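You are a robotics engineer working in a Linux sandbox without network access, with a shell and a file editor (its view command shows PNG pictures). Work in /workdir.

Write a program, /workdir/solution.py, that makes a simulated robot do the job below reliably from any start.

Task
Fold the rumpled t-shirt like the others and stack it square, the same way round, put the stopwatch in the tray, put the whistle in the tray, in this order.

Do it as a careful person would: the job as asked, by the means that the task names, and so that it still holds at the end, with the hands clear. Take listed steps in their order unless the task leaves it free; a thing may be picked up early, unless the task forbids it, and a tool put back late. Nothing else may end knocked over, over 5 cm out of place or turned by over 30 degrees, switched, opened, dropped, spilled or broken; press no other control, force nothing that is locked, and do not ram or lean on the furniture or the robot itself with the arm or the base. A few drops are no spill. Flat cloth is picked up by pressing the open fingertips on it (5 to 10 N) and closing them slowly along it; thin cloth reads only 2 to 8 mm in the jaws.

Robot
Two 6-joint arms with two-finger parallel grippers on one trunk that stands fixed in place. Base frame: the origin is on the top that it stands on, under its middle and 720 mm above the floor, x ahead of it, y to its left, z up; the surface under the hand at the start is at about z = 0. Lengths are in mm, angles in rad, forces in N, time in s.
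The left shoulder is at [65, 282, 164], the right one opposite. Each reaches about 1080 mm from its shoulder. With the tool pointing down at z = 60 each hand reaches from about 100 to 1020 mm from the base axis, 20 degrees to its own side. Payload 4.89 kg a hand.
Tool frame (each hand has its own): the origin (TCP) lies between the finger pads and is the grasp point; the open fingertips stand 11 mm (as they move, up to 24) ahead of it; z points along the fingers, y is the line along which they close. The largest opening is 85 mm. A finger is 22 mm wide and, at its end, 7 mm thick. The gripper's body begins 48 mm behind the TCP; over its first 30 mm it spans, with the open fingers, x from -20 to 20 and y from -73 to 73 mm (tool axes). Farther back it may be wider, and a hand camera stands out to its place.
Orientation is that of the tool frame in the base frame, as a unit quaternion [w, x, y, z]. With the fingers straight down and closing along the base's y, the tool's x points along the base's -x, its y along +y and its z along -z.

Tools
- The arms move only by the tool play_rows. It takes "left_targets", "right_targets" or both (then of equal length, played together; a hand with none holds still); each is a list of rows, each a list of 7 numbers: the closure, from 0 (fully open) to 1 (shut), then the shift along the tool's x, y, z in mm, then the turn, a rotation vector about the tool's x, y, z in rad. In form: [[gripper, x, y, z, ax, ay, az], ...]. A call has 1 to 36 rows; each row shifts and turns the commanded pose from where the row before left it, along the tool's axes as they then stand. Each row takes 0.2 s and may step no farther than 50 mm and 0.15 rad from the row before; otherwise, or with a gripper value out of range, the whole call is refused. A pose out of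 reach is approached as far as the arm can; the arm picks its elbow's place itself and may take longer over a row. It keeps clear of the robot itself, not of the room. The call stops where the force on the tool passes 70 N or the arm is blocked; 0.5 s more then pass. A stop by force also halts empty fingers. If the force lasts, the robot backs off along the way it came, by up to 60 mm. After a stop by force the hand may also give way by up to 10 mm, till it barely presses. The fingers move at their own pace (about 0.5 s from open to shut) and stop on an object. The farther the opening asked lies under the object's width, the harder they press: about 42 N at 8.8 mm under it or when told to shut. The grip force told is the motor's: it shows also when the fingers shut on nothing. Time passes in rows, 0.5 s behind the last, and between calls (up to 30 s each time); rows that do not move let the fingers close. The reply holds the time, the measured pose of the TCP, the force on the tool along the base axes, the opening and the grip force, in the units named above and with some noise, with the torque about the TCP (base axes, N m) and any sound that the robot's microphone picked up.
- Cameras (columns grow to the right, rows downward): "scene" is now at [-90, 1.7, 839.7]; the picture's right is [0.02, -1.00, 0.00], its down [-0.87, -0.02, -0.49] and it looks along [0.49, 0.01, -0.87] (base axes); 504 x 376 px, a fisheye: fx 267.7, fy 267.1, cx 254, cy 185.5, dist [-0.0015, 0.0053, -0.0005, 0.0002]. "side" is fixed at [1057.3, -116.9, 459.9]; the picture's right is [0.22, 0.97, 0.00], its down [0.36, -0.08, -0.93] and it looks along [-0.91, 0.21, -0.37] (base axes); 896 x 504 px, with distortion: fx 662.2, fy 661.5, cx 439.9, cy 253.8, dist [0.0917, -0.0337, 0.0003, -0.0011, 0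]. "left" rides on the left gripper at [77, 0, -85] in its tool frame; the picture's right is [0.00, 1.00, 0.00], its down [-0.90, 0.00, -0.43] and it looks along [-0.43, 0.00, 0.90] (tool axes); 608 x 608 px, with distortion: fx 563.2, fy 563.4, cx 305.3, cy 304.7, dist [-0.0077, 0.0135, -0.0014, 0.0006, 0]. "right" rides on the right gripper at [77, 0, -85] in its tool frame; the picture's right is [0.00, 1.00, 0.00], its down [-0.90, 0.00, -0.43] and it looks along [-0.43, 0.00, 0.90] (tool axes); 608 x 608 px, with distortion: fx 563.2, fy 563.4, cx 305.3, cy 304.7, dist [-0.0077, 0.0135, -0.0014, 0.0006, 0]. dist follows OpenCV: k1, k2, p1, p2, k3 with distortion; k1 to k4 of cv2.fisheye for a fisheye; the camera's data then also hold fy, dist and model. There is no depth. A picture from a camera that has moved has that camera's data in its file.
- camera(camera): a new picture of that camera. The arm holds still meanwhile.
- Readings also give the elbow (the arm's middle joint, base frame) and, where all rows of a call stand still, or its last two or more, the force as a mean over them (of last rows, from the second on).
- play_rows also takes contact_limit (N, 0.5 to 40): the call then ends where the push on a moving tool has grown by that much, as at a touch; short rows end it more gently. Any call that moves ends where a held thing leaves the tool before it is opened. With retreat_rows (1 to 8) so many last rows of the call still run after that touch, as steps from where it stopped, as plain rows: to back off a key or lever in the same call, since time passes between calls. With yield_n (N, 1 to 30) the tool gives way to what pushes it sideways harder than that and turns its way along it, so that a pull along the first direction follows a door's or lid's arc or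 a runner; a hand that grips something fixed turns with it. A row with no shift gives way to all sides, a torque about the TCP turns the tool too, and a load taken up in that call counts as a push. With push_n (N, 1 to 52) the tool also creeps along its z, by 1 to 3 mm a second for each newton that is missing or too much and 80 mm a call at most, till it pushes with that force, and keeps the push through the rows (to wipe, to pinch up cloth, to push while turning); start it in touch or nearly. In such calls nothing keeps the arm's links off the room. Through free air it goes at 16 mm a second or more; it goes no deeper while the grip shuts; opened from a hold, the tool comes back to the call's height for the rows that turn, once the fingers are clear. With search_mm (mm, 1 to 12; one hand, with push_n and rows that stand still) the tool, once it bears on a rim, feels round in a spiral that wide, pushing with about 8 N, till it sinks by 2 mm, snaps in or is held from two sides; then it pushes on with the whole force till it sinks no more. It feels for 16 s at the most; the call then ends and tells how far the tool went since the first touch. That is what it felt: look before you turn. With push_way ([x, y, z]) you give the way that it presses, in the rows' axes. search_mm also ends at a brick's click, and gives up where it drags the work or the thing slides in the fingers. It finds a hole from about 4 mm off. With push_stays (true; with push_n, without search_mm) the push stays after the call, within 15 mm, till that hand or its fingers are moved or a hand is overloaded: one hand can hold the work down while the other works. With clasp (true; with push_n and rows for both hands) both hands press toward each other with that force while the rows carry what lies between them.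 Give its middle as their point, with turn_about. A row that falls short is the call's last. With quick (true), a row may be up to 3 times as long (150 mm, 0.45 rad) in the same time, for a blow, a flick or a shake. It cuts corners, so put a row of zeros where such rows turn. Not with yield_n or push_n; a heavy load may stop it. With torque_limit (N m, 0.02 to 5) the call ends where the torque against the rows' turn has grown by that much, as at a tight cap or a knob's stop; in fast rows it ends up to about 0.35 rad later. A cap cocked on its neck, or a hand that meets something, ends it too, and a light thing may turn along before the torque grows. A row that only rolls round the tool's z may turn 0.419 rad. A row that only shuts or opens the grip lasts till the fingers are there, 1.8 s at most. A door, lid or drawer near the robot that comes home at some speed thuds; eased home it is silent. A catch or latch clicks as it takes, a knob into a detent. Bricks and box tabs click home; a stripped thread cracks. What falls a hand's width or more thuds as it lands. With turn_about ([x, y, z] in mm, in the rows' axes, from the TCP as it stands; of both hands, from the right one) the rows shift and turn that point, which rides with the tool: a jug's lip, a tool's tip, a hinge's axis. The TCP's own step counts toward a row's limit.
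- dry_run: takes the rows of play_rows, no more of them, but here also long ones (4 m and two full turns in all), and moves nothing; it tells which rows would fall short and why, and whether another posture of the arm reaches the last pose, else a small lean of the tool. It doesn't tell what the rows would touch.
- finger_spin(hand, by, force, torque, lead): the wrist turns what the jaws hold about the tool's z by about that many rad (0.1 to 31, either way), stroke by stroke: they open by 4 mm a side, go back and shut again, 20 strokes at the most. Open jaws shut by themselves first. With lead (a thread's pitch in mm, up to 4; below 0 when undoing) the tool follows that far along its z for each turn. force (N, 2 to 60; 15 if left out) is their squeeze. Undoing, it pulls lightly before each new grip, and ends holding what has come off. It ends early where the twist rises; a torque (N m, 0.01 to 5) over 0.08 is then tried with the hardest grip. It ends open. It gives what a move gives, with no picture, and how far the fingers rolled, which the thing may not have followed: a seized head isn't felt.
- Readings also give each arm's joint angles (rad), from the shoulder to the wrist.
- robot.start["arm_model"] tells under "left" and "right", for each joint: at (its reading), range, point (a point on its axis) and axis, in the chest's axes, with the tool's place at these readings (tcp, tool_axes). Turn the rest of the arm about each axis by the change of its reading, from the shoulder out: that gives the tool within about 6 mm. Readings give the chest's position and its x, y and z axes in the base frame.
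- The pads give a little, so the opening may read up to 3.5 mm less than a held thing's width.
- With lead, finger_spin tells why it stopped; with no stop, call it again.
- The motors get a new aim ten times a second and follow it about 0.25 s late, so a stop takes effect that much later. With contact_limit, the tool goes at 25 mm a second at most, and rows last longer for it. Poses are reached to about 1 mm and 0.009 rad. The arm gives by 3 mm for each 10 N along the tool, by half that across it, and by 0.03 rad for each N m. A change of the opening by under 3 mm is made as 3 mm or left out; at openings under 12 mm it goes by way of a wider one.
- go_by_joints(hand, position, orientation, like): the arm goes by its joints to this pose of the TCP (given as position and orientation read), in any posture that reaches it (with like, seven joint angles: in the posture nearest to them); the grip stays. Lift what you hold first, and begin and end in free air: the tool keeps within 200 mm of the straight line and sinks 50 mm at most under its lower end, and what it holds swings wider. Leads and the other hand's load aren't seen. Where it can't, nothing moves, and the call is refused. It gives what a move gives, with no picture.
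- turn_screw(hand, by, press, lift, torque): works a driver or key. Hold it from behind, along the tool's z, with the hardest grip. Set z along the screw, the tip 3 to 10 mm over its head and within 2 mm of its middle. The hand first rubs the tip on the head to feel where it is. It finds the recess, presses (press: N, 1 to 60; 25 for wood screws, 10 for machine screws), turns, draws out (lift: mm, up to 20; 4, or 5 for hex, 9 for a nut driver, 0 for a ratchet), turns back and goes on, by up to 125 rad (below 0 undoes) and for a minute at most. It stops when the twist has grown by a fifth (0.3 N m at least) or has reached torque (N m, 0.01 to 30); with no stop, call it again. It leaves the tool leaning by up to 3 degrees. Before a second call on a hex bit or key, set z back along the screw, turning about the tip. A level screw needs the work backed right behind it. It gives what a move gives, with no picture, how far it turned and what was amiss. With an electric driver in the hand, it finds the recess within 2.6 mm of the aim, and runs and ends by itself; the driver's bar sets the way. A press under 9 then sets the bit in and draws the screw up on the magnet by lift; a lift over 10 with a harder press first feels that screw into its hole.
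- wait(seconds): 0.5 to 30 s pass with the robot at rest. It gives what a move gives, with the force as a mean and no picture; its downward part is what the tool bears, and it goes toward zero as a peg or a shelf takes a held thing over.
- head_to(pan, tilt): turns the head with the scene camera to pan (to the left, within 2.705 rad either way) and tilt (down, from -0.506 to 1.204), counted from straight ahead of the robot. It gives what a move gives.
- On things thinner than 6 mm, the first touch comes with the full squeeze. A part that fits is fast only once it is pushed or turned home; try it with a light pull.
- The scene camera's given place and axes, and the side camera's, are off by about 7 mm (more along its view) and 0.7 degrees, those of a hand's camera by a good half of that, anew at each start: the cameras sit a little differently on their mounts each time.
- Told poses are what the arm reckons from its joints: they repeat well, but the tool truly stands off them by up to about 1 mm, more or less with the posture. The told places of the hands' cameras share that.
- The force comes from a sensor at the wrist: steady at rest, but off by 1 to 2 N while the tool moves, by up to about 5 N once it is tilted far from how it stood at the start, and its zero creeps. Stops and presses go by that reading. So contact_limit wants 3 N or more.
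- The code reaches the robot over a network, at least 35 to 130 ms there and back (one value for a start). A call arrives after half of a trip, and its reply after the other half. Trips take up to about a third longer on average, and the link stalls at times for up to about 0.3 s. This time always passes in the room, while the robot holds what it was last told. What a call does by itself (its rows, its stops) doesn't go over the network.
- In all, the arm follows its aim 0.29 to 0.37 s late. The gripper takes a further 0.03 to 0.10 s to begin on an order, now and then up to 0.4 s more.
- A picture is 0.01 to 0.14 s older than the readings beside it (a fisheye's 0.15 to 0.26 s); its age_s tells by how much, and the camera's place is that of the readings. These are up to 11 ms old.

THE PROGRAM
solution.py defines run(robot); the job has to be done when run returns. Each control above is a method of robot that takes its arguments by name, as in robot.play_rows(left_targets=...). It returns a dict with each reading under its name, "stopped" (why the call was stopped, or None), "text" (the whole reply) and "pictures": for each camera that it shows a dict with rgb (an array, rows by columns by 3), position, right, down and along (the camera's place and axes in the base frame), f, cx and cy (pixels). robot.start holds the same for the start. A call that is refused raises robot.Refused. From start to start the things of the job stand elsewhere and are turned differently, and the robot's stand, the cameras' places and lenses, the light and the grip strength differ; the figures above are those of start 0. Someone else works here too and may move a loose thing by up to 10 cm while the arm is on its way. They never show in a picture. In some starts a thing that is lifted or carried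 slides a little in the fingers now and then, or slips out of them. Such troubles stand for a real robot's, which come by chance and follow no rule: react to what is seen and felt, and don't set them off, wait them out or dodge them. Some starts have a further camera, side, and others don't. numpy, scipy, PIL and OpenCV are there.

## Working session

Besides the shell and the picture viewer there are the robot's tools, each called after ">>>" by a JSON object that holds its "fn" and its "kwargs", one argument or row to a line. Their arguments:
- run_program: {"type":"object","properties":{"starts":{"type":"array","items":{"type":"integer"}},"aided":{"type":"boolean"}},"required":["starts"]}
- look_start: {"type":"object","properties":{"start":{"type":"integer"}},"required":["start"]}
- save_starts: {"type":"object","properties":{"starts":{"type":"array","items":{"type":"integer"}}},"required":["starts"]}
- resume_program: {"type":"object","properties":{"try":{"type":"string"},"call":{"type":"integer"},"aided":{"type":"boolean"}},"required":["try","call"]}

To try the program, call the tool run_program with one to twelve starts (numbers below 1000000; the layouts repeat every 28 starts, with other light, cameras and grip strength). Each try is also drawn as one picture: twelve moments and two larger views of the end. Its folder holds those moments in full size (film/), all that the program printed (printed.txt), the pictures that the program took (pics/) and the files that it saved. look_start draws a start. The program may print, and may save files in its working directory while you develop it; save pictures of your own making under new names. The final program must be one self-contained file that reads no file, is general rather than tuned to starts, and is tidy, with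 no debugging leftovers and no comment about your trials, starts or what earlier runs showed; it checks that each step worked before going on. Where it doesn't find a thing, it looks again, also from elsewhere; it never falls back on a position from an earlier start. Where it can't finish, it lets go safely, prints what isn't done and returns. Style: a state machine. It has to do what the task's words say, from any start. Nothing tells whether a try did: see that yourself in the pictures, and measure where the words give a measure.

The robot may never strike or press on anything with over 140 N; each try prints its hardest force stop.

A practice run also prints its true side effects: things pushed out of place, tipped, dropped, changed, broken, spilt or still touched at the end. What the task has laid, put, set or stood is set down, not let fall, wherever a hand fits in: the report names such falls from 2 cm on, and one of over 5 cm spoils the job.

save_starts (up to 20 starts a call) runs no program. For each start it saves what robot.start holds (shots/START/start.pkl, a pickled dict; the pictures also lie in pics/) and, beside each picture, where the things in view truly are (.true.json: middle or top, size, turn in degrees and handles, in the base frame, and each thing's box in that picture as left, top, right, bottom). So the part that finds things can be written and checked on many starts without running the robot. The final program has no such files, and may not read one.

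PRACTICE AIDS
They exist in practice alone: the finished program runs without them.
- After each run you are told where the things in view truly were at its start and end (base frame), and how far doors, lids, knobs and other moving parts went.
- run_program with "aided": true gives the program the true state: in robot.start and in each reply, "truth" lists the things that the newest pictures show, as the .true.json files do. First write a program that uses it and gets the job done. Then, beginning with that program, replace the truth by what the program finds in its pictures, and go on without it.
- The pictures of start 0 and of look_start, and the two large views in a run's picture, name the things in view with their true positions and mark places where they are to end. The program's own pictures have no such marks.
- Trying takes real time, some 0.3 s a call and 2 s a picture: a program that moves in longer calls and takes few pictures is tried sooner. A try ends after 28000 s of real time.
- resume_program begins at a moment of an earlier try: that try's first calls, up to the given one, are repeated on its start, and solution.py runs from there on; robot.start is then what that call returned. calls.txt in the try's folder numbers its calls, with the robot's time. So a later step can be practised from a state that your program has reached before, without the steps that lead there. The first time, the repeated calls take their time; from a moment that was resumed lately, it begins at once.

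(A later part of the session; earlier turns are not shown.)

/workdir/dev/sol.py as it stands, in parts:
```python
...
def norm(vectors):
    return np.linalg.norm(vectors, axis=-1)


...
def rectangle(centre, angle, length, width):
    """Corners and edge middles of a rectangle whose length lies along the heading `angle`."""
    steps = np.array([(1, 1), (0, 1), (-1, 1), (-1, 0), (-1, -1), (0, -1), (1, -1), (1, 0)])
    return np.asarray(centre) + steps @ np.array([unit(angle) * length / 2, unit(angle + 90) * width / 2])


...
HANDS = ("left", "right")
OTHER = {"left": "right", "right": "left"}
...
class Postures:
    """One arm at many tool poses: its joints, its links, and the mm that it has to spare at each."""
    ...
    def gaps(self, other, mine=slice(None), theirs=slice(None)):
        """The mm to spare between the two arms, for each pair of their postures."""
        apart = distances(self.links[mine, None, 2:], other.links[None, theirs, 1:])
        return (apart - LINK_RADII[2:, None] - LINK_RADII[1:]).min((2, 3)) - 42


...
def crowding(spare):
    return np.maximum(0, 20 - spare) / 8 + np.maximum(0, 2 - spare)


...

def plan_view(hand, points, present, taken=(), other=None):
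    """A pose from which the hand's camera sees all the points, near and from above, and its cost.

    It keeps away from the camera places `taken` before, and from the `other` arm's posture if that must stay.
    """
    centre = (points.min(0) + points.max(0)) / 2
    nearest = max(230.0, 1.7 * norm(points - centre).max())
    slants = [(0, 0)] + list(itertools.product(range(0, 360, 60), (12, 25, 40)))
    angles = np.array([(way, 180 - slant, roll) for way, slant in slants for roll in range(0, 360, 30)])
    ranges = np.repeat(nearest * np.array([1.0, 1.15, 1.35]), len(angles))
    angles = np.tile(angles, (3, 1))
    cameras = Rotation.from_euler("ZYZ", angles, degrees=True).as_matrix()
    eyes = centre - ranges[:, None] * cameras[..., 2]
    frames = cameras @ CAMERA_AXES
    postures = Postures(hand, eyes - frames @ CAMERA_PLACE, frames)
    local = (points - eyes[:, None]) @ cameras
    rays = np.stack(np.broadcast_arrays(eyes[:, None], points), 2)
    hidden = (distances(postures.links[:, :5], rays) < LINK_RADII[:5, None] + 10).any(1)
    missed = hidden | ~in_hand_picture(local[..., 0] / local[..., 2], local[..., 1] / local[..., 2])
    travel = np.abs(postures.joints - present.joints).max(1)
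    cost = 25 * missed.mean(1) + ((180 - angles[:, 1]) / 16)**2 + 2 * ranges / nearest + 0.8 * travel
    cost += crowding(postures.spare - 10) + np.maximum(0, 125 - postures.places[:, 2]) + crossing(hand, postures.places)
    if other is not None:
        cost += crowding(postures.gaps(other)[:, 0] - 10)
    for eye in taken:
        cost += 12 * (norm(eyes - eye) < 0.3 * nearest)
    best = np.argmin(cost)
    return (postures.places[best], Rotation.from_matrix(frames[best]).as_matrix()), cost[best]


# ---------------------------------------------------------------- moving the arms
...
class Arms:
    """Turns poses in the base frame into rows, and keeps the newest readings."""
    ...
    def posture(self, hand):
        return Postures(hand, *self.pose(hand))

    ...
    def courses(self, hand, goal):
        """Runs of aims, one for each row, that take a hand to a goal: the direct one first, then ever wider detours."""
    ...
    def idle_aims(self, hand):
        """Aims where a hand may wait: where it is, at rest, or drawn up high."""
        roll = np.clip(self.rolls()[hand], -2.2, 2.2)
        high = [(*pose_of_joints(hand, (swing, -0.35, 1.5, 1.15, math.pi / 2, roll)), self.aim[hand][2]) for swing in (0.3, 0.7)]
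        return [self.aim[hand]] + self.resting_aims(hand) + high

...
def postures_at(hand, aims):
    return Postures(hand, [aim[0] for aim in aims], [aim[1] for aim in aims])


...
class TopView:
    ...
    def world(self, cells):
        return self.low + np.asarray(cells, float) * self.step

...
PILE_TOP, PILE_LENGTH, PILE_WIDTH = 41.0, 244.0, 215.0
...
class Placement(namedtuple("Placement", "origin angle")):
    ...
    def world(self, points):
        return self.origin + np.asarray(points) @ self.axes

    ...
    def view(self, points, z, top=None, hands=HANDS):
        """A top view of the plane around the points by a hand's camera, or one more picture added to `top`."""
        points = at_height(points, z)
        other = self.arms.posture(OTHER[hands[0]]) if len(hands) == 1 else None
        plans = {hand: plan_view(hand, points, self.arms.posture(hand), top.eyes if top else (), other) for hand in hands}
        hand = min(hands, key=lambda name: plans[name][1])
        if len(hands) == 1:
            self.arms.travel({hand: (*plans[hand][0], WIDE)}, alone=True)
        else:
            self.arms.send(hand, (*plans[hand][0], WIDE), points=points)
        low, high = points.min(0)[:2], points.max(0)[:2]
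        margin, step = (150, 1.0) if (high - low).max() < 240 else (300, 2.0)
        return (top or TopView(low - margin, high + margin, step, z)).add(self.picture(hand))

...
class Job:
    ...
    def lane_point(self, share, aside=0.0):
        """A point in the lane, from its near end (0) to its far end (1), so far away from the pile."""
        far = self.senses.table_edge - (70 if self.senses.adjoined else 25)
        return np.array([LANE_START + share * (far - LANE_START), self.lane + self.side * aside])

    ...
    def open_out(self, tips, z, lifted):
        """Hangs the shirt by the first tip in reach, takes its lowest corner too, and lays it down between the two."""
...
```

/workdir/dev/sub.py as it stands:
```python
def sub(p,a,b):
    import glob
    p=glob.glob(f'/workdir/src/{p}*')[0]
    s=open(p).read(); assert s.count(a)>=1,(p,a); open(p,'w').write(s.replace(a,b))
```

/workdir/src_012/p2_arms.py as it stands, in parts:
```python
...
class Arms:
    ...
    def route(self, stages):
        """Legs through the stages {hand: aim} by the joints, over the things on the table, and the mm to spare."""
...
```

```bash
cd /workdir && cat src/p6_job.py src/p9_dev.py; cat dev/fake.py dev/build.py
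```

```text
# ---------------------------------------------------------------- the job

# For each state: how often it may be entered, and the state that follows a setback in it.
STATES = {
    "survey": (3, "survey"),
    "inspect": (30, "inspect"),
    "hang_out": (7, "inspect"),
    "spread": (16, "inspect"),
    "halve": (8, "inspect"),
    "stack": (5, "inspect"),
    "check_stack": (6, "check_stack"),
    "unstack": (3, "check_stack"),
    "look_over": (16, "look_over"),
    "pick_up": (12, "look_over"),
    "set_down": (12, "look_over"),
}


class Job:
    """A state machine: each state does one step, checks it and names the state that follows."""

    def __init__(self, robot):
        self.arms = Arms(robot)
        self.senses = Senses(robot, self.arms)
        self.cloth = Cloth(self.arms)
        self.entered = Counter()
        self.undone = ["t-shirt"] + [item.name for item in ITEMS]
        self.pile = self.shirt = self.halved = self.shirt_area = self.side = self.lane = self.collar_way = None
        self.spreads, self.trailed, self.folded = [], False, False
        self.tray = self.item = self.thing = self.obstacles = self.move = None
        self.last_seen, self.biases = {}, {item: Counter() for item in ITEMS}

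    def run(self):
        state = "survey"
        while state != "done" and self.entered[state] < STATES[state][0]:
            self.entered[state] += 1
            STATE[0] = state  #DEV
            note("STATE", state, self.arms.reading["time"])  #DEV
            if self.arms.reading["time"] > LIMIT and "t-shirt" in self.undone and state in ("hang_out", "spread", "unstack"): break  #DEV
            try:
                state = getattr(self, state)()
            except Setback as setback:
                note("SETBACK", setback)  #DEV
                print(f"Setback in {state}: {setback}")
                self.let_go()
                state = STATES[state][1]
        with contextlib.suppress(Setback):
            self.arms.rest(1)
        for name in self.undone:
            print("Not done: the", name, "isn't neatly on its pile" if name == "t-shirt" else "isn't in the tray")

    def let_go(self):
        """Sets down whatever the hands hold, opens them and lifts them clear."""
        arms = self.arms
        shut = [hand for hand in HANDS if arms.aim[hand][2] == 0]
        with contextlib.suppress(Setback):
            if shut and self.item:
                self.put_back(shut[0])
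            elif shut:
                self.lower_cloth(shut)
        for hand in HANDS:
            if arms.aim[hand][0][2] < TRAVEL_HEIGHT or hand in shut:
                gap, back = min(WIDE, arms.opening(hand) + 20), -arms.aim[hand][1][:, 2]
                with contextlib.suppress(Setback):
                    arms.move(*(arms.shifted([hand], distance * back, gap) for distance in (1, 2, 4, 100)))

    def put_back(self, hand):
        """Takes a small thing that is still in the hand back to where it lay."""
        arms, poses = self.arms, self.move.poses
        self.last_seen[self.item] = arms.aim[hand][0][:2]
        if arms.opening(hand) > 2:
            self.last_seen[self.item] = poses[0][0][:2]
            reached = np.argmin([norm(place - arms.aim[hand][0]) for place, _ in poses[:-1]])
            if reached:
                arms.move(*({hand: pose} for pose in poses[reached:0:-1]), speed=30)
                arms.move({hand: poses[0]}, contact_limit=5.0)

    def lower_cloth(self, hands):
        """Brings cloth that hangs from a hand down over the lane."""
        arms = self.arms
        holding = [hand for hand in hands if arms.opening(hand) > 0.8 and arms.aim[hand][0][2] > 90]
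        if holding:
            places = np.array([arms.aim[hand][0] for hand in hands])
            shift = at_height(self.lane_point(0.5) - places.mean(0)[:2], 0)
            self.shirt_area = rectangle(self.lane_point(0.5), 0, 450, 560)
            arms.move(arms.shifted(hands, 100 * UP), arms.shifted(hands, shift + 100 * UP),
                      arms.shifted(hands, shift + (70 - places[:, 2].min()) * UP), speed=36)
            for hand in holding:
                arms.move(arms.shifted([hand], (65 - arms.aim[hand][0][2]) * UP))

    # -------- finding the shirt

    def survey(self):
        """Finds the pile and the heap, and picks a free lane of the table beside the pile to work in."""
        self.pile = self.senses.locate("pile", find_pile, 300, 30)
        middle = next(self.senses.sightings(self.loose_cloth, 15, None, 1), None)
        if middle is None:
            raise Setback("the shirt wasn't found")
        self.side = 1 if middle[1] > self.pile.centre[1] else -1
        top = self.senses.overview()
        things = [self.pile] + [finder(top) for finder in (find_tray, find_stopwatch, find_whistle)]
        points = np.vstack([thing.outline for thing in things if thing and self.side * (thing.centre - middle)[1] < 0])
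        border = np.max(self.side * points[points[:, 0] > LANE_START - 65, 1], initial=-270)
        self.lane = self.side * (border + 300)
        self.collar_way = 180 if abs(wrap(self.pile.angle)) < 90 else 0
        self.shirt_area = rectangle(middle, 0, 320, 320)
        note("  lane", self.lane, "edge", self.senses.table_edge, VAR)  #DEV
        return "inspect"

    def lane_point(self, share, aside=0.0):
        """A point in the lane, from its near end (0) to its far end (1), so far away from the pile."""
        far = self.senses.table_edge - (70 if self.senses.adjoined else 25)
        return np.array([LANE_START + share * (far - LANE_START), self.lane + self.side * aside])

    def laying(self, ahead, depth, span, margin=0.0):
        """A laying in the lane that keeps off any adjoining table."""
        if ahead == 0:
            end = self.lane_point(1) - (margin, 0)
        elif ahead == 180:
            beyond = self.lane_point(1)[0] + (20 if self.senses.adjoined else 95)
            end = np.array([min(LANE_START + margin, beyond - depth - 20), self.lane])
        else:
            end = self.lane_point(0.5) + (depth / 2 - 10) * unit(ahead)
        return Laying(end + (0, self.side * margin), ahead, depth, span)

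    def loose_cloth(self, top):
        off_pile = top.distance_to(top.inside(self.pile.outline)) > 14
        blobs = top.blobs(morph(top.blue() & off_pile, cv2.MORPH_OPEN, 5 / top.step), 6000)
        return blobs[0] if blobs else None

    def look_at_shirt(self, z=7):
        elsewhere = (rectangle(place, 0, 450, 450) for place in self.senses.sightings(self.loose_cloth, z, None, 1))
        for area in itertools.chain([self.shirt_area], elsewhere):
            top = self.senses.view(area, z)
            blob = self.loose_cloth(top)
            if blob:
                break
        else:
            raise Setback("the shirt wasn't found")
        for _ in range(2):
            hidden = blob.cut_off()
            if len(hidden) * top.step < 25:
                break
            self.senses.view(rectangle((hidden.min(0) + hidden.max(0)) / 2, 0, *(np.ptp(hidden, axis=0) + 200)), z, top)
            blob = self.loose_cloth(top) or blob
        self.shirt_area = rectangle(blob.centre, blob.angle, blob.length + 30, blob.width + 30)
        self.shirt = Shirt(blob)
        draw(self.shirt, self.senses)  #DEV

    def inspect(self):
        """Looks at how far the shirt has come and picks the next step."""
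        self.look_at_shirt()
        shirt = self.shirt
        self.halved = shirt.as_halved(leeway=3 * (self.entered["halve"] - 1))
        if self.halved:
            truth(self, "halved")  #DEV
            return "stack"
        if shirt.lies_open() and abs(wrap(shirt.placement.angle + 180 - self.collar_way)) < 115:
            return "halve"
        if self.folded or len(self.spreads) > 3:
            return "hang_out"
        if shirt.blob.area < 0.36 * SHIRT_AREA or shirt.match < (0.15 if shirt.logo else 0.25):
            return "hang_out"
        return "spread"

    def clear_of_pile(self, point):
        """The point, or the nearest one on the shirt where the fingers won't land on the pile."""
        points = np.vstack([point, self.shirt.blob.points[::3]])
        clear = points[cKDTree(self.pile.points[::3]).query(points)[0] > 38]
        return clear[np.argmin(norm(clear - point))] if len(clear) else point

    # -------- opening it out

    def hang_out(self):
        blob = self.shirt.blob
        middle = blob.points.mean(0)
        hull = blob.outline[cv2.convexHull(blob.outline.astype(np.float32), returnPoints=False)[:, 0]]
        tips = [self.clear_of_pile(blob.tip(point, unit(heading(point - middle)))) for point in hull]
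        tips.sort(key=lambda tip: self.side * tip[1] if self.trailed else -norm(tip - middle))
        return self.open_out(tips, 0, (*middle, 260))

    def unstack(self):
        frame = Placement(self.pile.centre, self.pile.angle)
        return self.open_out(frame.world([(80, 70), (80, -70), (-60, 70), (-60, -70)]), PILE_TOP + 6, (*frame.origin, 600))

    def open_out(self, tips, z, lifted):
        """Hangs the shirt by the first tip in reach, takes its lowest corner too, and lays it down between the two."""
        cloth, side = self.cloth, self.side
        self.spreads, self.trailed, self.folded = [], False, False
        first, room = "left" if side > 0 else "right", LANE_LIMIT - side * self.lane
        trail = [Station([(*self.lane_point(0.5, min(aside, room)), height)], twist) for aside, height, twist
                 in ((-215, 680, 70), (-215, 600, 70), (-95, 555, 70), (85, 440, 70), (235, 280, 35), (325, 170, 0))]
        for tip in tips:
            across = wrap(heading(tip - lifted[:2]) + 90, 180)
            stations = [Station([(*tip, z)], across, 0, UPRIGHT), Station([lifted], across * 0.6)]
            way = cloth.plan(stations + trail, {0: (first,)})
            if way.spare > 5:
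                break
        cloth.pinch(way, stations[0], 56)
        cloth.carry(way.poses[1:3], speed=48, sway=2)
        self.senses.peek()  #DEV
        cloth.carry(way.poses[3:])

        held = trail[-1].tips[0]
        tail = self.loose_cloth(self.senses.view(rectangle(self.lane_point(0.5, -100), 0, 240, 300), 8, hands=[OTHER[first]]))
        truth(self, "tail")  #DEV
        tip = tail and self.clear_of_pile(tail.tip(self.lane_point(0.5, -215), np.array([0, -side]), 300))
        if tail is None or norm(tip - held[:2]) < 340:
            self.trailed, self.shirt_area = True, rectangle(self.lane_point(0.5, 150), 0, 300, 480)
            self.arms.move(self.arms.shifted([first], (0, 40 * side, -150)), speed=30)
            raise Setback("the shirt didn't hang by a corner")
        ahead = 180 - self.collar_way
        laying, order = self.laying(ahead, 330, 430, margin=38), -side if ahead else side
        stations = [Station([held, (*tip, 0)][::order], ahead, 0, UPRIGHT),
                    pair(self.lane_point(0.5, 38), 270, ahead, 430), pair(laying.start, 390, ahead, 430)]
        holding = {int(order < 0): (first, (way.grips[0][1] + bool(ahead)) % 2)}
        way = cloth.plan(stations + laying._replace(span=520).lowering(), holding)
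        note("  tail tip", tip)  #DEV
        cloth.pinch(way, stations[0], 50, only=OTHER[first])
        cloth.carry(way.poses[1:len(stations)])
        return self.lay(way, cloth.stretch(way, laying, 550))

    def lay(self, way, laying):
        self.senses.peek()  #DEV
        middle = laying.end - unit(laying.ahead) * (laying.depth / 2 - 10)
        self.shirt_area = rectangle(middle, laying.ahead, laying.depth + 70, max(laying.span, 490) + 70)
        self.cloth.lay(way, laying)
        return "inspect"

    def spread(self):
        """Hangs the shirt by the two corners of its clearest edge and lays it out, chest up."""
        cloth, options = self.cloth, []
        for edge in sorted(self.shirt.edges(), key=lambda edge: edge.doubt):
            points = [self.clear_of_pile(point) for point in edge.points]
            aheads = (180, 0) if edge.collar is None else ((self.collar_way + edge.collar) % 360, 90, -90)
            for ahead in aheads:
                doubt = edge.doubt + 10 * (ahead != aheads[0]) + 35 * self.spreads.count(edge.name)
                if abs(wrap(ahead - edge.toward)) < 125 and all(option[0] > doubt for option in options):
                    laying = self.laying(ahead, edge.depth, np.clip(norm(points[0] - points[1]), 200, 420))
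                    stations = lifting(points, edge.toward, laying.start, edge.depth + 40, ahead, laying.span)
                    way = cloth.plan(stations + laying.lowering())
                    options.append((doubt + way.cost + 100 * (way.spare < -5), edge.name, way, stations, laying))
        options = [option for option in options if option[2].spare > -20]
        if not options:
            return "hang_out"
        _, name, way, stations, laying = min(options, key=lambda option: option[0])
        self.spreads.append(name)
        note("  spread", name, stations[0].tips, "from", stations[0].ahead, "ahead", laying.ahead)  #DEV
        cloth.pinch(way, stations[0], 42)
        cloth.carry(way.poses[1:len(stations)])
        return self.lay(way, cloth.stretch(way, laying, 440))

    # -------- folding it

    def halve(self):
        """Hangs the shirt by the line across its middle and lays it down with the lower half underneath."""
        cloth, shirt, ahead = self.cloth, self.shirt, 180 - self.collar_way
        points = [shirt.waist(side) for side in (1, -1)]
        end = self.lane_point(0.45) + PILE_LENGTH / 2 * unit(ahead)
        laying = Laying(end, ahead, WAIST + 8, norm(points[0] - points[1]) + 12, -30)
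        stations = lifting(points, shirt.placement.angle, laying.start, WAIST + 45, ahead, laying.span)
        way = cloth.plan(stations + laying.lowering())
        cloth.pinch(way, stations[0], 32)
        self.folded = True
        cloth.carry(way.poses[1:len(stations)])
        return self.lay(way, laying)

    def stack(self):
        """Hangs the halved shirt by one fold line and lays it to and fro on the pile, both sides underneath."""
        self.pile = self.senses.locate("pile", find_pile, 300, 30, self.pile.centre)
        cloth, options = self.cloth, [self.stacking(side) for side in (1, -1)]
        way, stations = min(((cloth.plan(stations), stations) for stations in options), key=lambda option: option[0].cost)
        note("  stack from", stations[0].tips, "side", 1 if stations is options[0] else -1)  #DEV
        cloth.pinch(way, stations[0], 42)
        cloth.carry(way.poses[1:6])
        self.senses.peek()  #DEV
        truth(self, "hang")  #DEV
        cloth.carry(way.poses[6:9], speed=28, sway=3)
        cloth.carry(way.poses[9:-2], speed=28, sway=2)
        cloth.release(way)
        return "check_stack"

    def stacking(self, side):
        """The stations for stacking the shirt by the fold line on this side."""
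        flat, top, fold = self.halved
        middle, span = fold / 2 + 11, fold - 66
        pile = Placement.putting(((top + fold) / 2 + 3 - middle, 0), self.pile.centre, self.pile.angle)
        centre, start, ahead = flat.world((middle, side * SIDE_FOLD)), flat.angle + 90 * side, pile.angle + 90 * side
        raised, over = flat.world((middle, -side * 50)), pile.world((0, side * 70))
        before = np.array([max(over[0], LANE_START + 90), over[1]])
        stations = [pair(centre, 0, start, span, 0, UPRIGHT), pair((centre + raised) / 2, 130, start, span, 0, 0.3)]
        stations += [pair(place, z, start + wrap(ahead - start) * turned, span + 4, 0, 0.3) for place, z, turned
                     in ((raised, 350, 0), ((raised + before) / 2, 430, 0.6), (before, 430, 1), (over, 425, 1))]
        course = ((70, 345, 0, 0.3), (-20, 262, 0, 0.3), (-114, 231, 0, 0.5), (-110, 206, 0, 0.5),
                  (-8, 102, -15, 1), (66, 34, -30, 2), (91, 16, -30, 4))
        return and_off(stations + [pair(pile.world((0, side * across)), PILE_TOP + z, ahead, span + 4, *tilt)
                                   for across, z, *tilt in course])

    def check_stack(self):
        frame = Placement(self.pile.centre, self.pile.angle)
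        top = self.senses.view(rectangle(frame.origin, frame.angle, 360, 340), PILE_TOP + 18)
        truth(self, "end")  #DEV
        self.senses.peek()  #DEV
        if is_neat_stack(top, frame):
            self.undone.remove("t-shirt")
        elif self.entered["unstack"] < 0:
            return "unstack"
        return "look_over"

    # -------- the small things

    def look_over(self):
        """Looks into the tray, and finds the first thing that isn't in it yet."""
        self.tray = self.senses.locate("tray", find_tray, 210, TRAY_RIM, self.tray and self.tray.centre, -self.side)
        frame = Placement(self.tray.centre, self.tray.angle)
        floor = self.tray.top.at_level(TRAY_FLOOR + 14)
        floor.seen &= floor.inside(rectangle(frame.origin, frame.angle, TRAY_LENGTH, TRAY_WIDTH))
        inside = {item: item.finder(floor) for item in ITEMS}
        missing = [item for item in ITEMS if inside[item] is None]
        self.undone = [name for name in self.undone if name == "t-shirt"] + [item.name for item in missing]
        note("  inside", *[frame.pattern(t.centre) for t in inside.values() if t])  #DEV
        if not missing:
            return "done"
        self.item = item = missing[0]
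        self.obstacles = [Box(Placement(self.pile.centre, self.pile.angle), PILE_LENGTH + 6, PILE_WIDTH + 6, PILE_TOP + 32)]
        self.obstacles += [Box(Placement(other.centre, other.angle), other.length, other.width, TRAY_FLOOR + 20)
                           for other in inside.values() if other]
        self.thing = self.senses.locate(item.name, item.finder, 130, item.height / 2, self.last_seen.get(item), -self.side)
        return "pick_up"

    def pick_up(self):
        """Comes down over the thing, looking again on the way, and grips it."""
        arms, item = self.arms, self.item
        self.move = move = plan_move(arms, item, self.thing, self.tray, self.obstacles, self.biases[item])
        note("  move", move.cost, move.manner, move.grip, move.poses[-1][0])  #DEV
        hand, frame = move.hand, move.poses[0][1]
        place, gap = move.poses[0][0], min(WIDE, move.grip.width + 24)
        self.biases[item][move.manner] += 6
        for distance in LOOKS:
            arms.travel({hand: (place - distance * frame[:, 2], frame, WIDE), OTHER[hand]: move.idle})
            top = TopView(self.thing.centre - 170, self.thing.centre + 170, 1.0, item.height / 2)
            seen = item.finder(top.add(self.senses.picture(hand)))
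            self.last_seen[item] = (seen or self.thing).centre
            if seen: note("  seen", seen.centre, seen.angle, seen.length, seen.width, [t["centre"] + [t["yaw"]] for t in self.senses.truth or [] if t["name"] == item.name])  #DEV
            if seen is None or norm(seen.centre - self.thing.centre) > 14 or abs(wrap(seen.angle - self.thing.angle, 180)) > 20:
                raise Setback(f"the {item.name} is no longer where it was")
            place = tool_place(at_height(seen.centre, GRIP_HEIGHT), frame, move.grip.width)
        arms.move({hand: (place - 38 * frame[:, 2], frame, gap)}, {hand: (place - 30 * frame[:, 2], frame, gap)})
        if arms.move({hand: (place, frame, gap)}, contact_limit=6.0) and norm(arms.aim[hand][0] - place) > 5:
            raise Setback(f"the fingers met something above the {item.name}")
        arms.move(arms.shifted([hand], gap=move.grip.width + 8), arms.shifted([hand], gap=0))
        self.check_grip()
        return "set_down"

    def check_grip(self):
        if not self.move.grip.least < self.arms.opening(self.move.hand) < self.move.grip.width + 8:
            raise Setback(f"the {self.item.name} isn't well in the hand")

    def set_down(self):
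        """Carries the thing low to the tray, lowers it till it bears on the floor, and lets go."""
        arms, hand = self.arms, self.move.hand
        _, *way, (place, frame) = self.move.poses
        arms.carry([{hand: pose} for pose in way], speed=30, sway=2)
        self.check_grip()
        top = TopView(self.tray.centre - 170, self.tray.centre + 170, 1.0, TRAY_RIM).add(self.senses.picture(hand))
        note("  tray mismatch", tray_mismatch(top, self.tray))  #DEV
        if tray_mismatch(top, self.tray) > 0.12 * self.entered["set_down"]:
            raise Setback("the tray is no longer where it was")
        touched = arms.move({hand: (place - 3 * UP, frame)}, contact_limit=4.0)
        note("  touched", touched, arms.aim[hand][0][2] - place[2])  #DEV
        if arms.aim[hand][0][2] > place[2] + 14:
            raise Setback(f"the {self.item.name} met something above the tray's floor")
        gap = min(WIDE, arms.opening(hand) + 13)
        arms.move(arms.shifted([hand], 0.8 * UP * touched), arms.shifted([hand], 0.8 * UP * touched, gap),
                  *(arms.shifted([hand], z * UP, gap) for z in (4, 20, 110)))
        self.last_seen[self.item] = place[:2]
        return "look_over"


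def run(robot):
    Job(robot).run()
#DEV
#DEV
STATE = [""]  #DEV
FORCE_SIDE = False  #DEV
def draw(shirt, senses):  #DEV
    top = shirt.blob.top  #DEV
    im = np.ascontiguousarray(np.clip(top.rgb[..., ::-1] * 1.25, 0, 255).astype(np.uint8))  #DEV
    cv2.polylines(im, [top.cells(shirt.placement.world(PATTERN))], True, (0, 255, 0) if shirt.logo else (0, 0, 255))  #DEV
    c = top.cells(shirt.blob.centre)  #DEV
    im = cv2.getRectSubPix(im, (280, 320), (float(c[0]), float(c[1])))  #DEV
    cv2.imwrite(f"d{senses.count:03d}_{STATE[0]}.png", im.transpose(1, 0, 2)[::-1, ::-1])  #DEV
    t = [t for t in senses.truth or [] if "rumpled" in t["name"]]  #DEV
    note("  SHIRT area", int(shirt.blob.area), "box", shirt.blob.centre, shirt.blob.length, shirt.blob.width, "match", shirt.match, "logo", bool(shirt.logo), shirt.placement.origin, shirt.placement.angle, *[(x["neck"], x["top_z"], x["lies_open"]) for x in t])  #DEV
import os, random  #DEV
VAR = {k: random.SystemRandom().choice(v) for k, v in dict().items()}  #DEV
def truth(job, tag):  #DEV
    for t in job.senses.truth or []:  #DEV
        if "rumpled" in t["name"]:  #DEV
            K = np.array(t["own_corners"]); note("  T", tag, "hem apart", float(norm(K[0] - K[1])), K.astype(int).tolist(), t["neck"], t["top_z"], t["corners"])  #DEV
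LIMIT = 130  #DEV
"""A kinematic stand-in for the robot, to catch slips of the pen offline."""
import sys; sys.path.insert(0,'/workdir/dev')
from sol import *
import sol
class Fake:
    class Refused(Exception): pass
    def __init__(s,start):
        s.start=pickle.load(open(f'/workdir/shots/{start}/start.pkl','rb')); s.r=dict(s.start); s.r['stopped']=None; s.r['text']=''
        s.scene=Picture('scene',s.start['pictures']['scene'],Arms(s)); s.worst=200
    def play_rows(s,**k):
        r=dict(s.r); P={}
        n=len(k.get('left_targets') or k['right_targets']); assert n<=36
        for h in HANDS:
            p=np.array(r[h+'_position']); w,x,y,z=r[h+'_orientation']; R=Rotation.from_quat([x,y,z,w]); P[h]=[]
            for row in k.get(h+'_targets',[[None,0,0,0,0,0,0]]*n):
                assert norm(row[1:4])<=50 and norm(row[4:])<=0.15,row
                p=p+R.apply(row[1:4]); R=R*Rotation.from_rotvec(row[4:]); P[h].append((p,R.as_matrix()))
                if row[0] is not None: r[h+'_opening']=max(4,85*(1-row[0]))
            x,y,z,w=R.as_quat(); r[h+'_position']=p; r[h+'_orientation']=[w,x,y,z]
            low=p[2]-tool_place(np.zeros(3),R.as_matrix(),r[h+'_opening'])[2]
            r[h+'_contact_force']=[0,0,max(0,(2-low)*3.3)]
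        a,b=(Postures(h,[x[0] for x in P[h]],[x[1] for x in P[h]]) for h in HANDS)
        w=[a.spare.min(),b.spare.min(),(distances(a.links,b.links)-LINK_RADII[:,None]-LINK_RADII).min()-42]
        if min(w)<0: note('   TIGHT',np.array(w))
        r['time']=round(r['time']+0.2*n+0.7,1); s.r=r; return r
    def head_to(s,pan,tilt):
        s.r=dict(s.r); s.r['head pan, tilt']=[pan,tilt]; return s.r
    def camera(s,camera):
        d=dict(s.start['pictures'][camera])
        if camera in HANDS:
            w,x,y,z=s.r[camera+'_orientation']; M=Rotation.from_quat([x,y,z,w]).as_matrix()
            d['position']=np.array(s.r[camera+'_position'])+M@CAMERA_PLACE; A=CAMERA_AXES@M.T
            d['right'],d['down'],d['along']=A
            u,v=np.meshgrid(np.arange(608),np.arange(608))
            ray=np.stack([(u-d['cx'])/d['f'],(v-d['cy'])/d['f'],u*0+1],-1)@A
            pts=d['position']+ray*((15-d['position'][2])/np.minimum(ray[...,2:],-.01))
            d['rgb']=cv2.remap(s.scene.rgb,s.scene.project(pts)[0],None,1)
        return {**s.r,'pictures':{camera:d}}
def fake_shirt(job,place,clip=(-999,999)):
    top=TopView((0,-900),(900,900),2.0,5); top.seen[:]=True; top.rgb[:]=WOOD
    q=place.pattern(top.grid[...,:2]); m=top.inside(place.world(PATTERN))&(q[...,1]>clip[0])&(q[...,1]<clip[1])
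    if clip[0]==-998: m=m&(q[...,0]<244)|(abs(q[...,1])<171)&(abs(q[...,0]-133)<111)
    if clip[0]==-997: m&=(q-(126,-268))@np.array([.777,-.63])<10
    top.rgb[m]=(30,65,125); d=norm(q-GEAR); top.rgb[(d>20)&(d<35)]=200; top.rgb[(abs(q[...,0]-195)<8)&(abs(q[...,1])<48)]=200
    job.shirt=Shirt(top.blobs(top.blue(),6000)[0]); return job.shirt
if __name__=='__main__':
    import os; os.makedirs('/tmp/f',exist_ok=True); os.chdir('/tmp/f'); os.system('rm -f *')
    for st in sys.argv[1:]:
        note('=====',st)
        j=Job(Fake(int(st)))
        def go(s):
            STATE[0]=s; j.entered[s]+=1; note('STATE',s,j.arms.reading['time']); note(' ->',getattr(j,s)())
        def pretend(c,a,clip=(-999,999)):
            def f(z=5):
                j.senses.view(j.shirt_area,z); return fake_shirt(j,Placement.putting((241,0),np.array(c),a),clip)
            j.look_at_shirt=f; go('inspect')
        try:
            go('survey'); go('inspect'); go('hang_out')
            r=180-j.collar_way; f=unit(r)
            pretend(j.laying(r,330,0,38).end-30*f+45*unit(r+90),39+r,(-997,999)); go('spread')
            c=j.shirt_area.mean(0); pretend(c,float(open('log.txt').read().split('ahead')[-1].split()[0])+180); go('halve')
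            pretend(j.lane_point(.45)+119*f,r,(-998,999)); go('stack'); go('check_stack'); go('unstack')
        except Setback as e: note('SETBACK',e)
import sys,glob,re
# build.py [final] [extra.py]
final='final' in sys.argv
s=''.join(open(f).read() for f in sorted(glob.glob('/workdir/src/p*.py')))
open('/workdir/dev/sol.py','w').write(s)
if final:
    s=''.join(l for l in s.splitlines(True) if '#DEV' not in l)
for a in sys.argv[1:]:
    if a.endswith('.py'): s+='\n'+open(a).read()
open('/workdir/solution.py','w').write(s.rstrip()+'\n')
compile(s,'s','exec'); print(len(s.splitlines()),'lines')
```

```bash
cd /workdir && cp -r src src_026 && python3 dev/build.py && sed -i 's/norm(tip - held\[:2\]) < 340/False/' dev/sol.py; time python3 dev/fake.py 16; cut -c1-220 /tmp/f/log.txt | grep -v "^  rows" | tail -60; cat dev/ed.py; cat dev/sum.sh
```

```text
1609 lines
  picture 2 left
  picture 3 scene
  picture 4 left
  routes [-31.0, -46.0, 9.0] 19
  picture 5 left
  picture 6 left
  picture 7 left
  routes [-80.0, -27.0, 29.0] 13
  picture 8 right
  found pile [96.83, -207.61] -177.14 232.51 213.04
  picture 9 scene
  picture 10 scene
  lane 271.0 edge 669.0 {}
 -> inspect
STATE inspect 23.1
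  picture 11 left
  SHIRT area 36184 box [286.25, 206.82] 228.17 213.11 match 0.19 logo False [435.02, 82.07] 181.21
  flat 0.09 0.0 [20.0, 121.0] share 0.21 creases 0.19
 -> hang_out
STATE hang_out 25.2
  plan (('left', 1),) spare 29.58 cost 4.14
  picture 12 side
  picture 13 right
  plan (('right', 1), ('left', 0)) spare 21.27 cost 1.27
  tail tip [287.99, 87.64]
  stretch 550 [0.0, 0.0, 0.0, 0.0, 0.0, 0.0, 0.0]
  picture 14 side
  plan (('right', 1), ('left', 0)) spare 30.84 cost 1.0
 -> inspect
STATE inspect 67.6
  picture 15 left
  flat 1.0 0.11 [150.0, 128.0] share 0.76 creases 0.0
 -> spread
STATE spread 70.9
  edge top [0.0, 0.0]
  edge hem [10.82, 135.8]
  edge left [0.0, 10.82]
  edge right [0.0, 135.8]
  plan (('left', 1), ('right', 0)) spare 23.52 cost 2.93
  spread top [[298.14, 509.26, 0.0], [541.17, 210.02, 0.0]] from 39.08 ahead 0
  stretch 445.49 [0.0, 0.0, 0.0, 0.0]
  picture 16 side
  plan (('left', 1), ('right', 0)) spare 35.0 cost 0.69
 -> inspect
STATE inspect 91.2
  picture 17 left
  flat 1.0 1.0 [150.0, 150.0] share 1.01 creases 0.0
 -> halve
STATE halve 94.7
  plan (('right', 1), ('left', 0)) spare 19.0 cost 11.81
  picture 18 side
  plan (('right', 1), ('left', 0)) spare 19.0 cost 11.17
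 -> inspect
STATE inspect 110.7
  picture 19 left
  halved [23.0, 1.0, 13.0, 1.0, 23.0] [244.0, 244.0, 244.0, 244.0, 244.0] turn 0.0 0.04 creases 0.0
 -> stack
STATE stack 113.4
  routes [-56.0, -56.0, -56.0, -56.0, -91.0, -91.0, -91.0, -91.0, -73.0, -73.0, -73.0, -73.0, -90.0, -89.0, -90.0, -89.0] 16
SETBACK no free way for the arms
from sub import sub
import re,glob
def cut(p,a,b,new):
    p=glob.glob(f'/workdir/src/{p}*')[0]; s=open(p).read(); i=s.index(a); j=s.index(b,i) if b else len(s); open(p,'w').write(s[:i]+new+s[j:])
for d in $(ls -dv runs/$1*); do echo; echo "== $d"; grep -E "STATE|SETBACK|${2:-lane|  halved|STACK|T end}" $d/log.txt | sed 's/STATE //' | cut -c1-${3:-200} | awk '/^[a-z_]+ [0-9.]+$/{if($1!="inspect")printf "%s@%d ",$1,$2; next}{print}'; done
real	0m8.158s
user	0m8.090s
sys	0m0.268s
```

>>> {"fn": "look_start", "kwargs": {
  "start": 16
}}

```text
time: 0.0
left_position: [536.6, 162.3, 364.3]
left_orientation: [0.0, 0.001, 1.0, 0.0]
left_contact_force: [0.0, 0.0, 0.0]
left_torque: [0.0, 0.0, 0.0]
left_opening: 85.2
left_gripper_force: 0.0
left_joint angles: [0.246, 0.079, 0.0, 1.445, 1.524, 1.571, 0.244]
left_elbow: [91.2, 405.2, 588.0]
right_position: [494.9, -264.4, 361.9]
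right_orientation: [0.0, 0.0, 1.0, 0.0]
right_contact_force: [0.0, 0.0, 0.0]
right_torque: [0.0, 0.0, 0.0]
right_opening: 85.2
right_gripper_force: 0.1
right_joint angles: [0.049, -0.117, 0.0, 1.642, 1.525, 1.571, 0.049]
right_elbow: [10.0, -415.2, 586.0]
chest position: [-0.1, -0.1, 164.0]
chest axes: [[1.0, 0.0, 0.0], [0.0, 1.0, 0.0], [0.0, 0.0, 1.0]]
head pan, tilt: [-0.171, 1.201]
pictures: runs/027_start16/pics/000_scene.png, runs/027_start16/pics/000_right.png, runs/027_start16/pics/000_left.png, runs/027_start16/pics/000_side.png
```

View /workdir/runs/027_start16/pics/000_side.png

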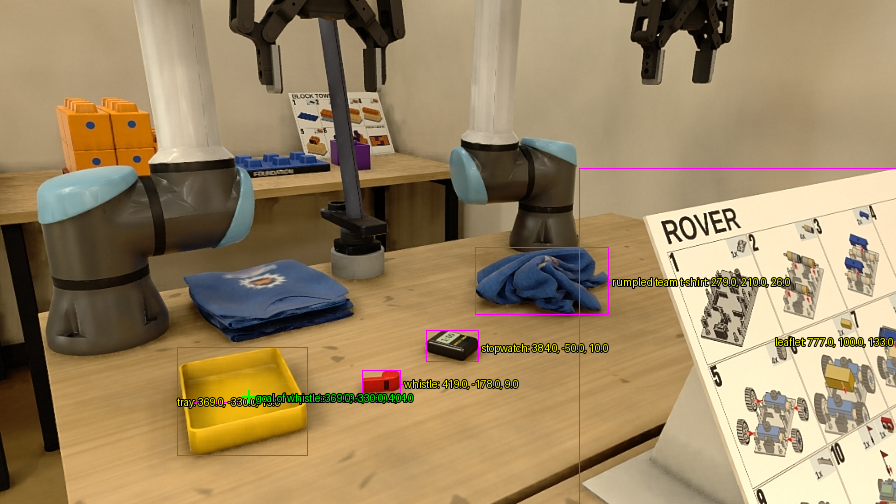

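```bash
cd /workdir && cat > dev/dbg1.py <<'E'
import sys; sys.path.insert(0,'/workdir/dev')
import sol, runpy
from sol import *
orig=Arms.travel
def travel(self,goals,alone=False):
    try: return orig(self,goals,alone)
    except Setback:
        pickle.dump((self.aim,goals,alone,Postures.fence),open('/tmp/route.pkl','wb'))
        for h in HANDS:
            a=postures_at(h,[self.aim[h],goals.get(h,self.aim[h])]); print(h,np.round(a.places),np.round(a.joints,2),a.spare)
            for c in self.courses(h,goals.get(h,self.aim[h])):
                print('  ',np.round(postures_at(h,c).spare))
        raise
Arms.travel=travel
runpy.run_path('/workdir/dev/fake.py',run_name='__main__')
E
python3 dev/dbg1.py 16 2
```

```text
left [[ 412.  238.  442.]
 [  68. -224.  335.]] [[ 0.38 -0.11  1.45  1.16  1.98 -1.15]
 [ 1.5   0.49  0.99  1.28  1.97 -1.08]] [188.13048341  58.83020121]
   [188. 185. 175. 166. 157. 149. 141. 134. 127. 120. 114. 107. 102.  87.
  59.]
   [188. 185. 184. 187. 189. 174. 162. 156. 153. 144. 136. 129. 121. 115.
 108. 102.  96.  91.  91.  91.  91.  91.  88.  59.]
   [188. 185. 184. 175. 159. 148. 143. 144. 150. 161. 148. 125. 106.  91.
  82.  77.  76.  80.  90. 102. 119. 139. 158. 164. 156. 147. 139. 132.
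 123. 117. 111. 104.  90.  59.]
   [188. 185. 184. 186. 190. 177. 165. 157. 155. 158. 162. 135. 111.  92.
  77.  66.  61.  60.  63.  69.  81.  96. 112. 130. 132. 122. 113. 105.
  97.  91.  91.  91.  91.  91.  87.  59.]
right [[ 383.  -65.  257.]
 [ 499. -614.  257.]] [[ 0.55 -0.05  1.85  1.8   1.57 -0.44]
 [-0.7  -0.05  1.85  1.8   1.57 -0.44]] [197.40000622 165.45955365]
   [197. 191. 187. 185. 172. 154. 140. 131. 126. 125. 129. 137. 149. 165.]
   [197. 191. 187. 185. 172. 154. 140. 131. 125. 125. 129. 137. 149. 165.]
   [197. 191. 187. 185. 172. 154. 140. 131. 126. 125. 129. 137. 149. 165.]
   [197. 191. 187. 185. 172. 154. 140. 131. 125. 125. 129. 137. 149. 165.]
left [[  78. -159.  433.]
 [ -14. -256.  153.]] [[ 1.15 -0.03  1.51  1.75  1.22  2.25]
 [ 1.41  0.43  1.61  2.16  1.38 -0.98]] [70.07746152 43.35055275]
   [70. 67. 65. 63. 61. 59. 57. 55. 54. 52. 51. 50. 49. 48. 47. 46. 46. 45.
 45. 44. 44. 44. 43. 43. 43.]
   [ 70. 103. 135. 168. 200. 213. 211. 212. 212. 208. 204. 200. 196. 192.
 188. 184. 180. 176. 172. 167. 163. 159. 155. 150. 146. 142. 137. 133.
 128. 124. 119. 114. 112. 111.  88.  64.  43.]
   [ 70. 100. 130. 161. 190. 216. 208. 202. 179. 142. 123.  98.  78.  65.
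  65.  65.  65.  65.  56.  47.  37.  28.  20.  16.  15.  13.  13.  22.
  32.  42.  53.  65.  65.  65.  65.  65.  65.  65.  65.  65.  65.  72.
  88. 105. 126. 147. 169. 165. 160. 155. 149. 144. 139. 136. 131. 110.
  90.  72.  55.  43.]
   [ 70. 103. 135. 168. 200. 213. 207. 200. 177. 145. 116.  91.  72.  65.
  65.  65.  65.  65.  65.  62.  50.  37.  25.  18.  15.  14.  12.  17.
  27.  37.  47.  59.  65.  65.  65.  65.  65.  65.  65.  65.  65.  65.
  65.  65.  65.  65.  66.  82.  99. 119. 137. 153. 155. 148. 140. 133.
 126. 119. 114. 112. 111.  88.  64.  43.]
right [[ 383.  -65.  257.]
 [ 499. -614.  257.]] [[ 0.55 -0.05  1.85  1.8   1.57  1.65]
 [-0.7  -0.05  1.85  1.8   1.57  1.65]] [197.40000622  42.42672739]
   [197. 180. 151. 125. 103.  85.  64.  50.  43.  36.  29.  26.  32.  42.]
   [197. 180. 151. 125. 103.  84.  63.  50.  42.  35.  29.  25.  32.  42.]
   [197. 180. 151. 125. 103.  85.  63.  50.  42.  35.  29.  26.  32.  42.]
   [197. 180. 151. 125. 103.  84.  63.  50.  42.  35.  29.  25.  32.  42.]
```

```bash
cd /workdir && PYTHONPATH=dev:$PYTHONPATH python3 - <<'E'
from ed import *
sub('p1','''def plan_view(hand, points, present, taken=(), other=None):''','''def plan_view(hand, points, present, other, taken):''')
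sub('p1','''    It keeps away from the camera places `taken` before, and from the `other` arm's posture if that must stay.''','''    It leaves room for the `other` arm in one of its postures, and keeps away from the camera places `taken` before.''')
sub('p1','''    if other is not None:
        cost += crowding(postures.gaps(other)[:, 0] - 10)
    for eye in taken:
        cost += 12 * (norm(eyes - eye) < 0.3 * nearest)
    best = np.argmin(cost)
''','''    for eye in taken:
        cost += 12 * (norm(eyes - eye) < 0.3 * nearest)
    kept = np.argsort(cost)[:1500 // len(other.places)]
    cost[kept] += crowding(postures.gaps(other, kept).max(1) - 10)
    best = kept[np.argmin(cost[kept])]
''')
sub('p5','''        other = self.arms.posture(OTHER[hands[0]]) if len(hands) == 1 else None
        plans = {hand: plan_view(hand, points, self.arms.posture(hand), top.eyes if top else (), other) for hand in hands}
''','''        plans = {}
        for hand in hands:
            other = postures_at(OTHER[hand], self.arms.idle_aims(OTHER[hand])[:1 if len(hands) == 1 else None])
            plans[hand] = plan_view(hand, points, self.arms.posture(hand), other, top.eyes if top else ())
''')
sub('p6','''        return self.open_out(frame.world([(80, 70), (80, -70), (-60, 70), (-60, -70)]), PILE_TOP + 6, (*frame.origin, 600))''','''        tips = sorted(rectangle(frame.origin, frame.angle, 160, 150)[::2], key=lambda tip: norm(tip - self.lane_point(0)))
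        return self.open_out(tips, PILE_TOP + 6, (*(tips[0] + self.lane_point(0)) / 2, 520))''')
E
python3 dev/build.py && sed -i 's/norm(tip - held\[:2\]) < 340/False/' dev/sol.py; time python3 dev/dbg1.py 16 2 7; cut -c1-220 /tmp/f/log.txt | grep -E "=====|STATE|routes|plan|TIGHT|SETBACK|found" | awk '/^STATE/{printf "\n%s ",$0; next}{printf "%s ;",$0}'
```

```text
1612 lines
===== 16 ;
STATE survey 0.0   found pile [98.1, -204.83] -179.26 231.95 212.32 ;
STATE inspect 26.3 
STATE hang_out 27.8   plan (('left', 1),) spare 29.58 cost 4.25 ;  plan (('right', 1), ('left', 0)) spare 21.27 cost 1.27 ;  plan (('right', 1), ('left', 0)) spare 30.84 cost 1.0 ;
STATE inspect 71.0 
STATE spread 74.3   plan (('left', 1), ('right', 0)) spare 23.52 cost 2.93 ;  plan (('left', 1), ('right', 0)) spare 35.0 cost 0.69 ;
STATE inspect 94.6 
STATE halve 98.1   plan (('right', 1), ('left', 0)) spare 19.0 cost 11.81 ;  plan (('right', 1), ('left', 0)) spare 19.0 cost 11.17 ;
STATE inspect 114.1 
STATE stack 116.8   found pile [98.12, -203.9] -179.26 231.93 212.32 ;  plan (('left', 1), ('right', 0)) spare 3.51 cost 36.33 ;  plan (('right', 1), ('left', 1)) spare 5.51 cost 17.46 ;
STATE check_stack 166.0   routes [-93.0, -46.0, -106.0, 17.0] 23 ;
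STATE unstack 171.3   plan (('left', 1),) spare 29.58 cost 2.74 ;  plan (('right', 0), ('left', 0)) spare 21.27 cost 1.32 ;  plan (('right', 0), ('left', 0)) spare 30.84 cost 1.0 ;===== 2 ;
STATE survey 0.0   found pile [60.92, -187.48] 180.97 231.87 213.63 ;
STATE inspect 6.1 
STATE hang_out 8.4   plan (('left', 1),) spare 14.72 cost 6.9 ;   TIGHT [19.22, 112.8, -1.06] ;  plan (('right', 1), ('left', 0)) spare 9.4 cost 6.95 ;  plan (('right', 1), ('left', 0)) spare 15.9 cost 4.78 ;
STATE inspect 52.6 
STATE spread 56.1   plan (('left', 1), ('right', 0)) spare 21.1 cost 5.56 ;  plan (('left', 1), ('right', 0)) spare 28.88 cost 1.07 ;
STATE inspect 76.4 
STATE halve 80.3   plan (('right', 1), ('left', 0)) spare 9.03 cost 14.6 ;  plan (('right', 1), ('left', 0)) spare 9.03 cost 13.59 ;
STATE inspect 96.7 
STATE stack 99.2   found pile [61.29, -187.33] 181.01 231.89 215.09 ;  plan (('left', 1), ('right', 0)) spare 12.6 cost 22.94 ;  plan (('right', 1), ('left', 1)) spare 5.25 cost 15.88 ;  routes [-33.0, -33.0, -64.0, -63.0, -85.0, 5.0] 31 ;
STATE check_stack 127.8   routes [-64.0, -24.0, -74.0, -38.0, -87.0, -98.0, -16.0, -82.0, -74.0, -33.0, 11.0] 41 ;
STATE unstack 137.4   plan (('left', 1),) spare 29.15 cost 3.3 ;  plan (('right', 0), ('left', 0)) spare 9.4 cost 6.38 ;  plan (('right', 0), ('left', 0)) spare 15.9 cost 4.78 ;===== 7 ;
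STATE survey 0.0   found pile [510.91, 382.32] -23.55 253.74 227.46 ;
STATE inspect 4.5 
STATE hang_out 6.2   plan (('right', 1),) spare 22.67 cost 5.52 ;  plan (('left', 1), ('right', 1)) spare 84.03 cost 0.25 ;  plan (('left', 1), ('right', 1)) spare 89.62 cost 0.01 ;
STATE inspect 45.8 
STATE spread 48.9   plan (('right', 0), ('left', 0)) spare 21.13 cost 1.35 ;  plan (('right', 0), ('left', 0)) spare 29.31 cost 0.75 ;
STATE inspect 69.4 
STATE halve 72.9   plan (('left', 1), ('right', 1)) spare 79.59 cost 0.96 ;  plan (('left', 1), ('right', 1)) spare 79.59 cost 0.07 ;
STATE inspect 89.1 
STATE stack 91.6   found pile [522.6, 381.02] -22.24 247.97 232.76 ;  plan (('right', 1), ('left', 1)) spare -6.49 cost 65.02 ;  plan (('left', 0), ('right', 0)) spare 13.45 cost 12.44 ;
STATE check_stack 113.2 
STATE unstack 115.5   plan (('right', 1),) spare 18.23 cost 6.0 ;  plan (('left', 1), ('right', 1)) spare 84.03 cost 0.07 ;  plan (('left', 1), ('right', 1)) spare 89.62 cost 0.01 ;
real	0m37.993s
user	0m37.502s
sys	0m0.749s
```

```bash
cd /workdir && PYTHONPATH=dev:$PYTHONPATH python3 - <<'E'
from ed import *
sub('p6','self.entered["unstack"] < 0','self.entered["unstack"] < 2')
sub('p9','LIMIT = 130','LIMIT = 450')
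E
python3 dev/build.py
```

```text
1612 lines
```

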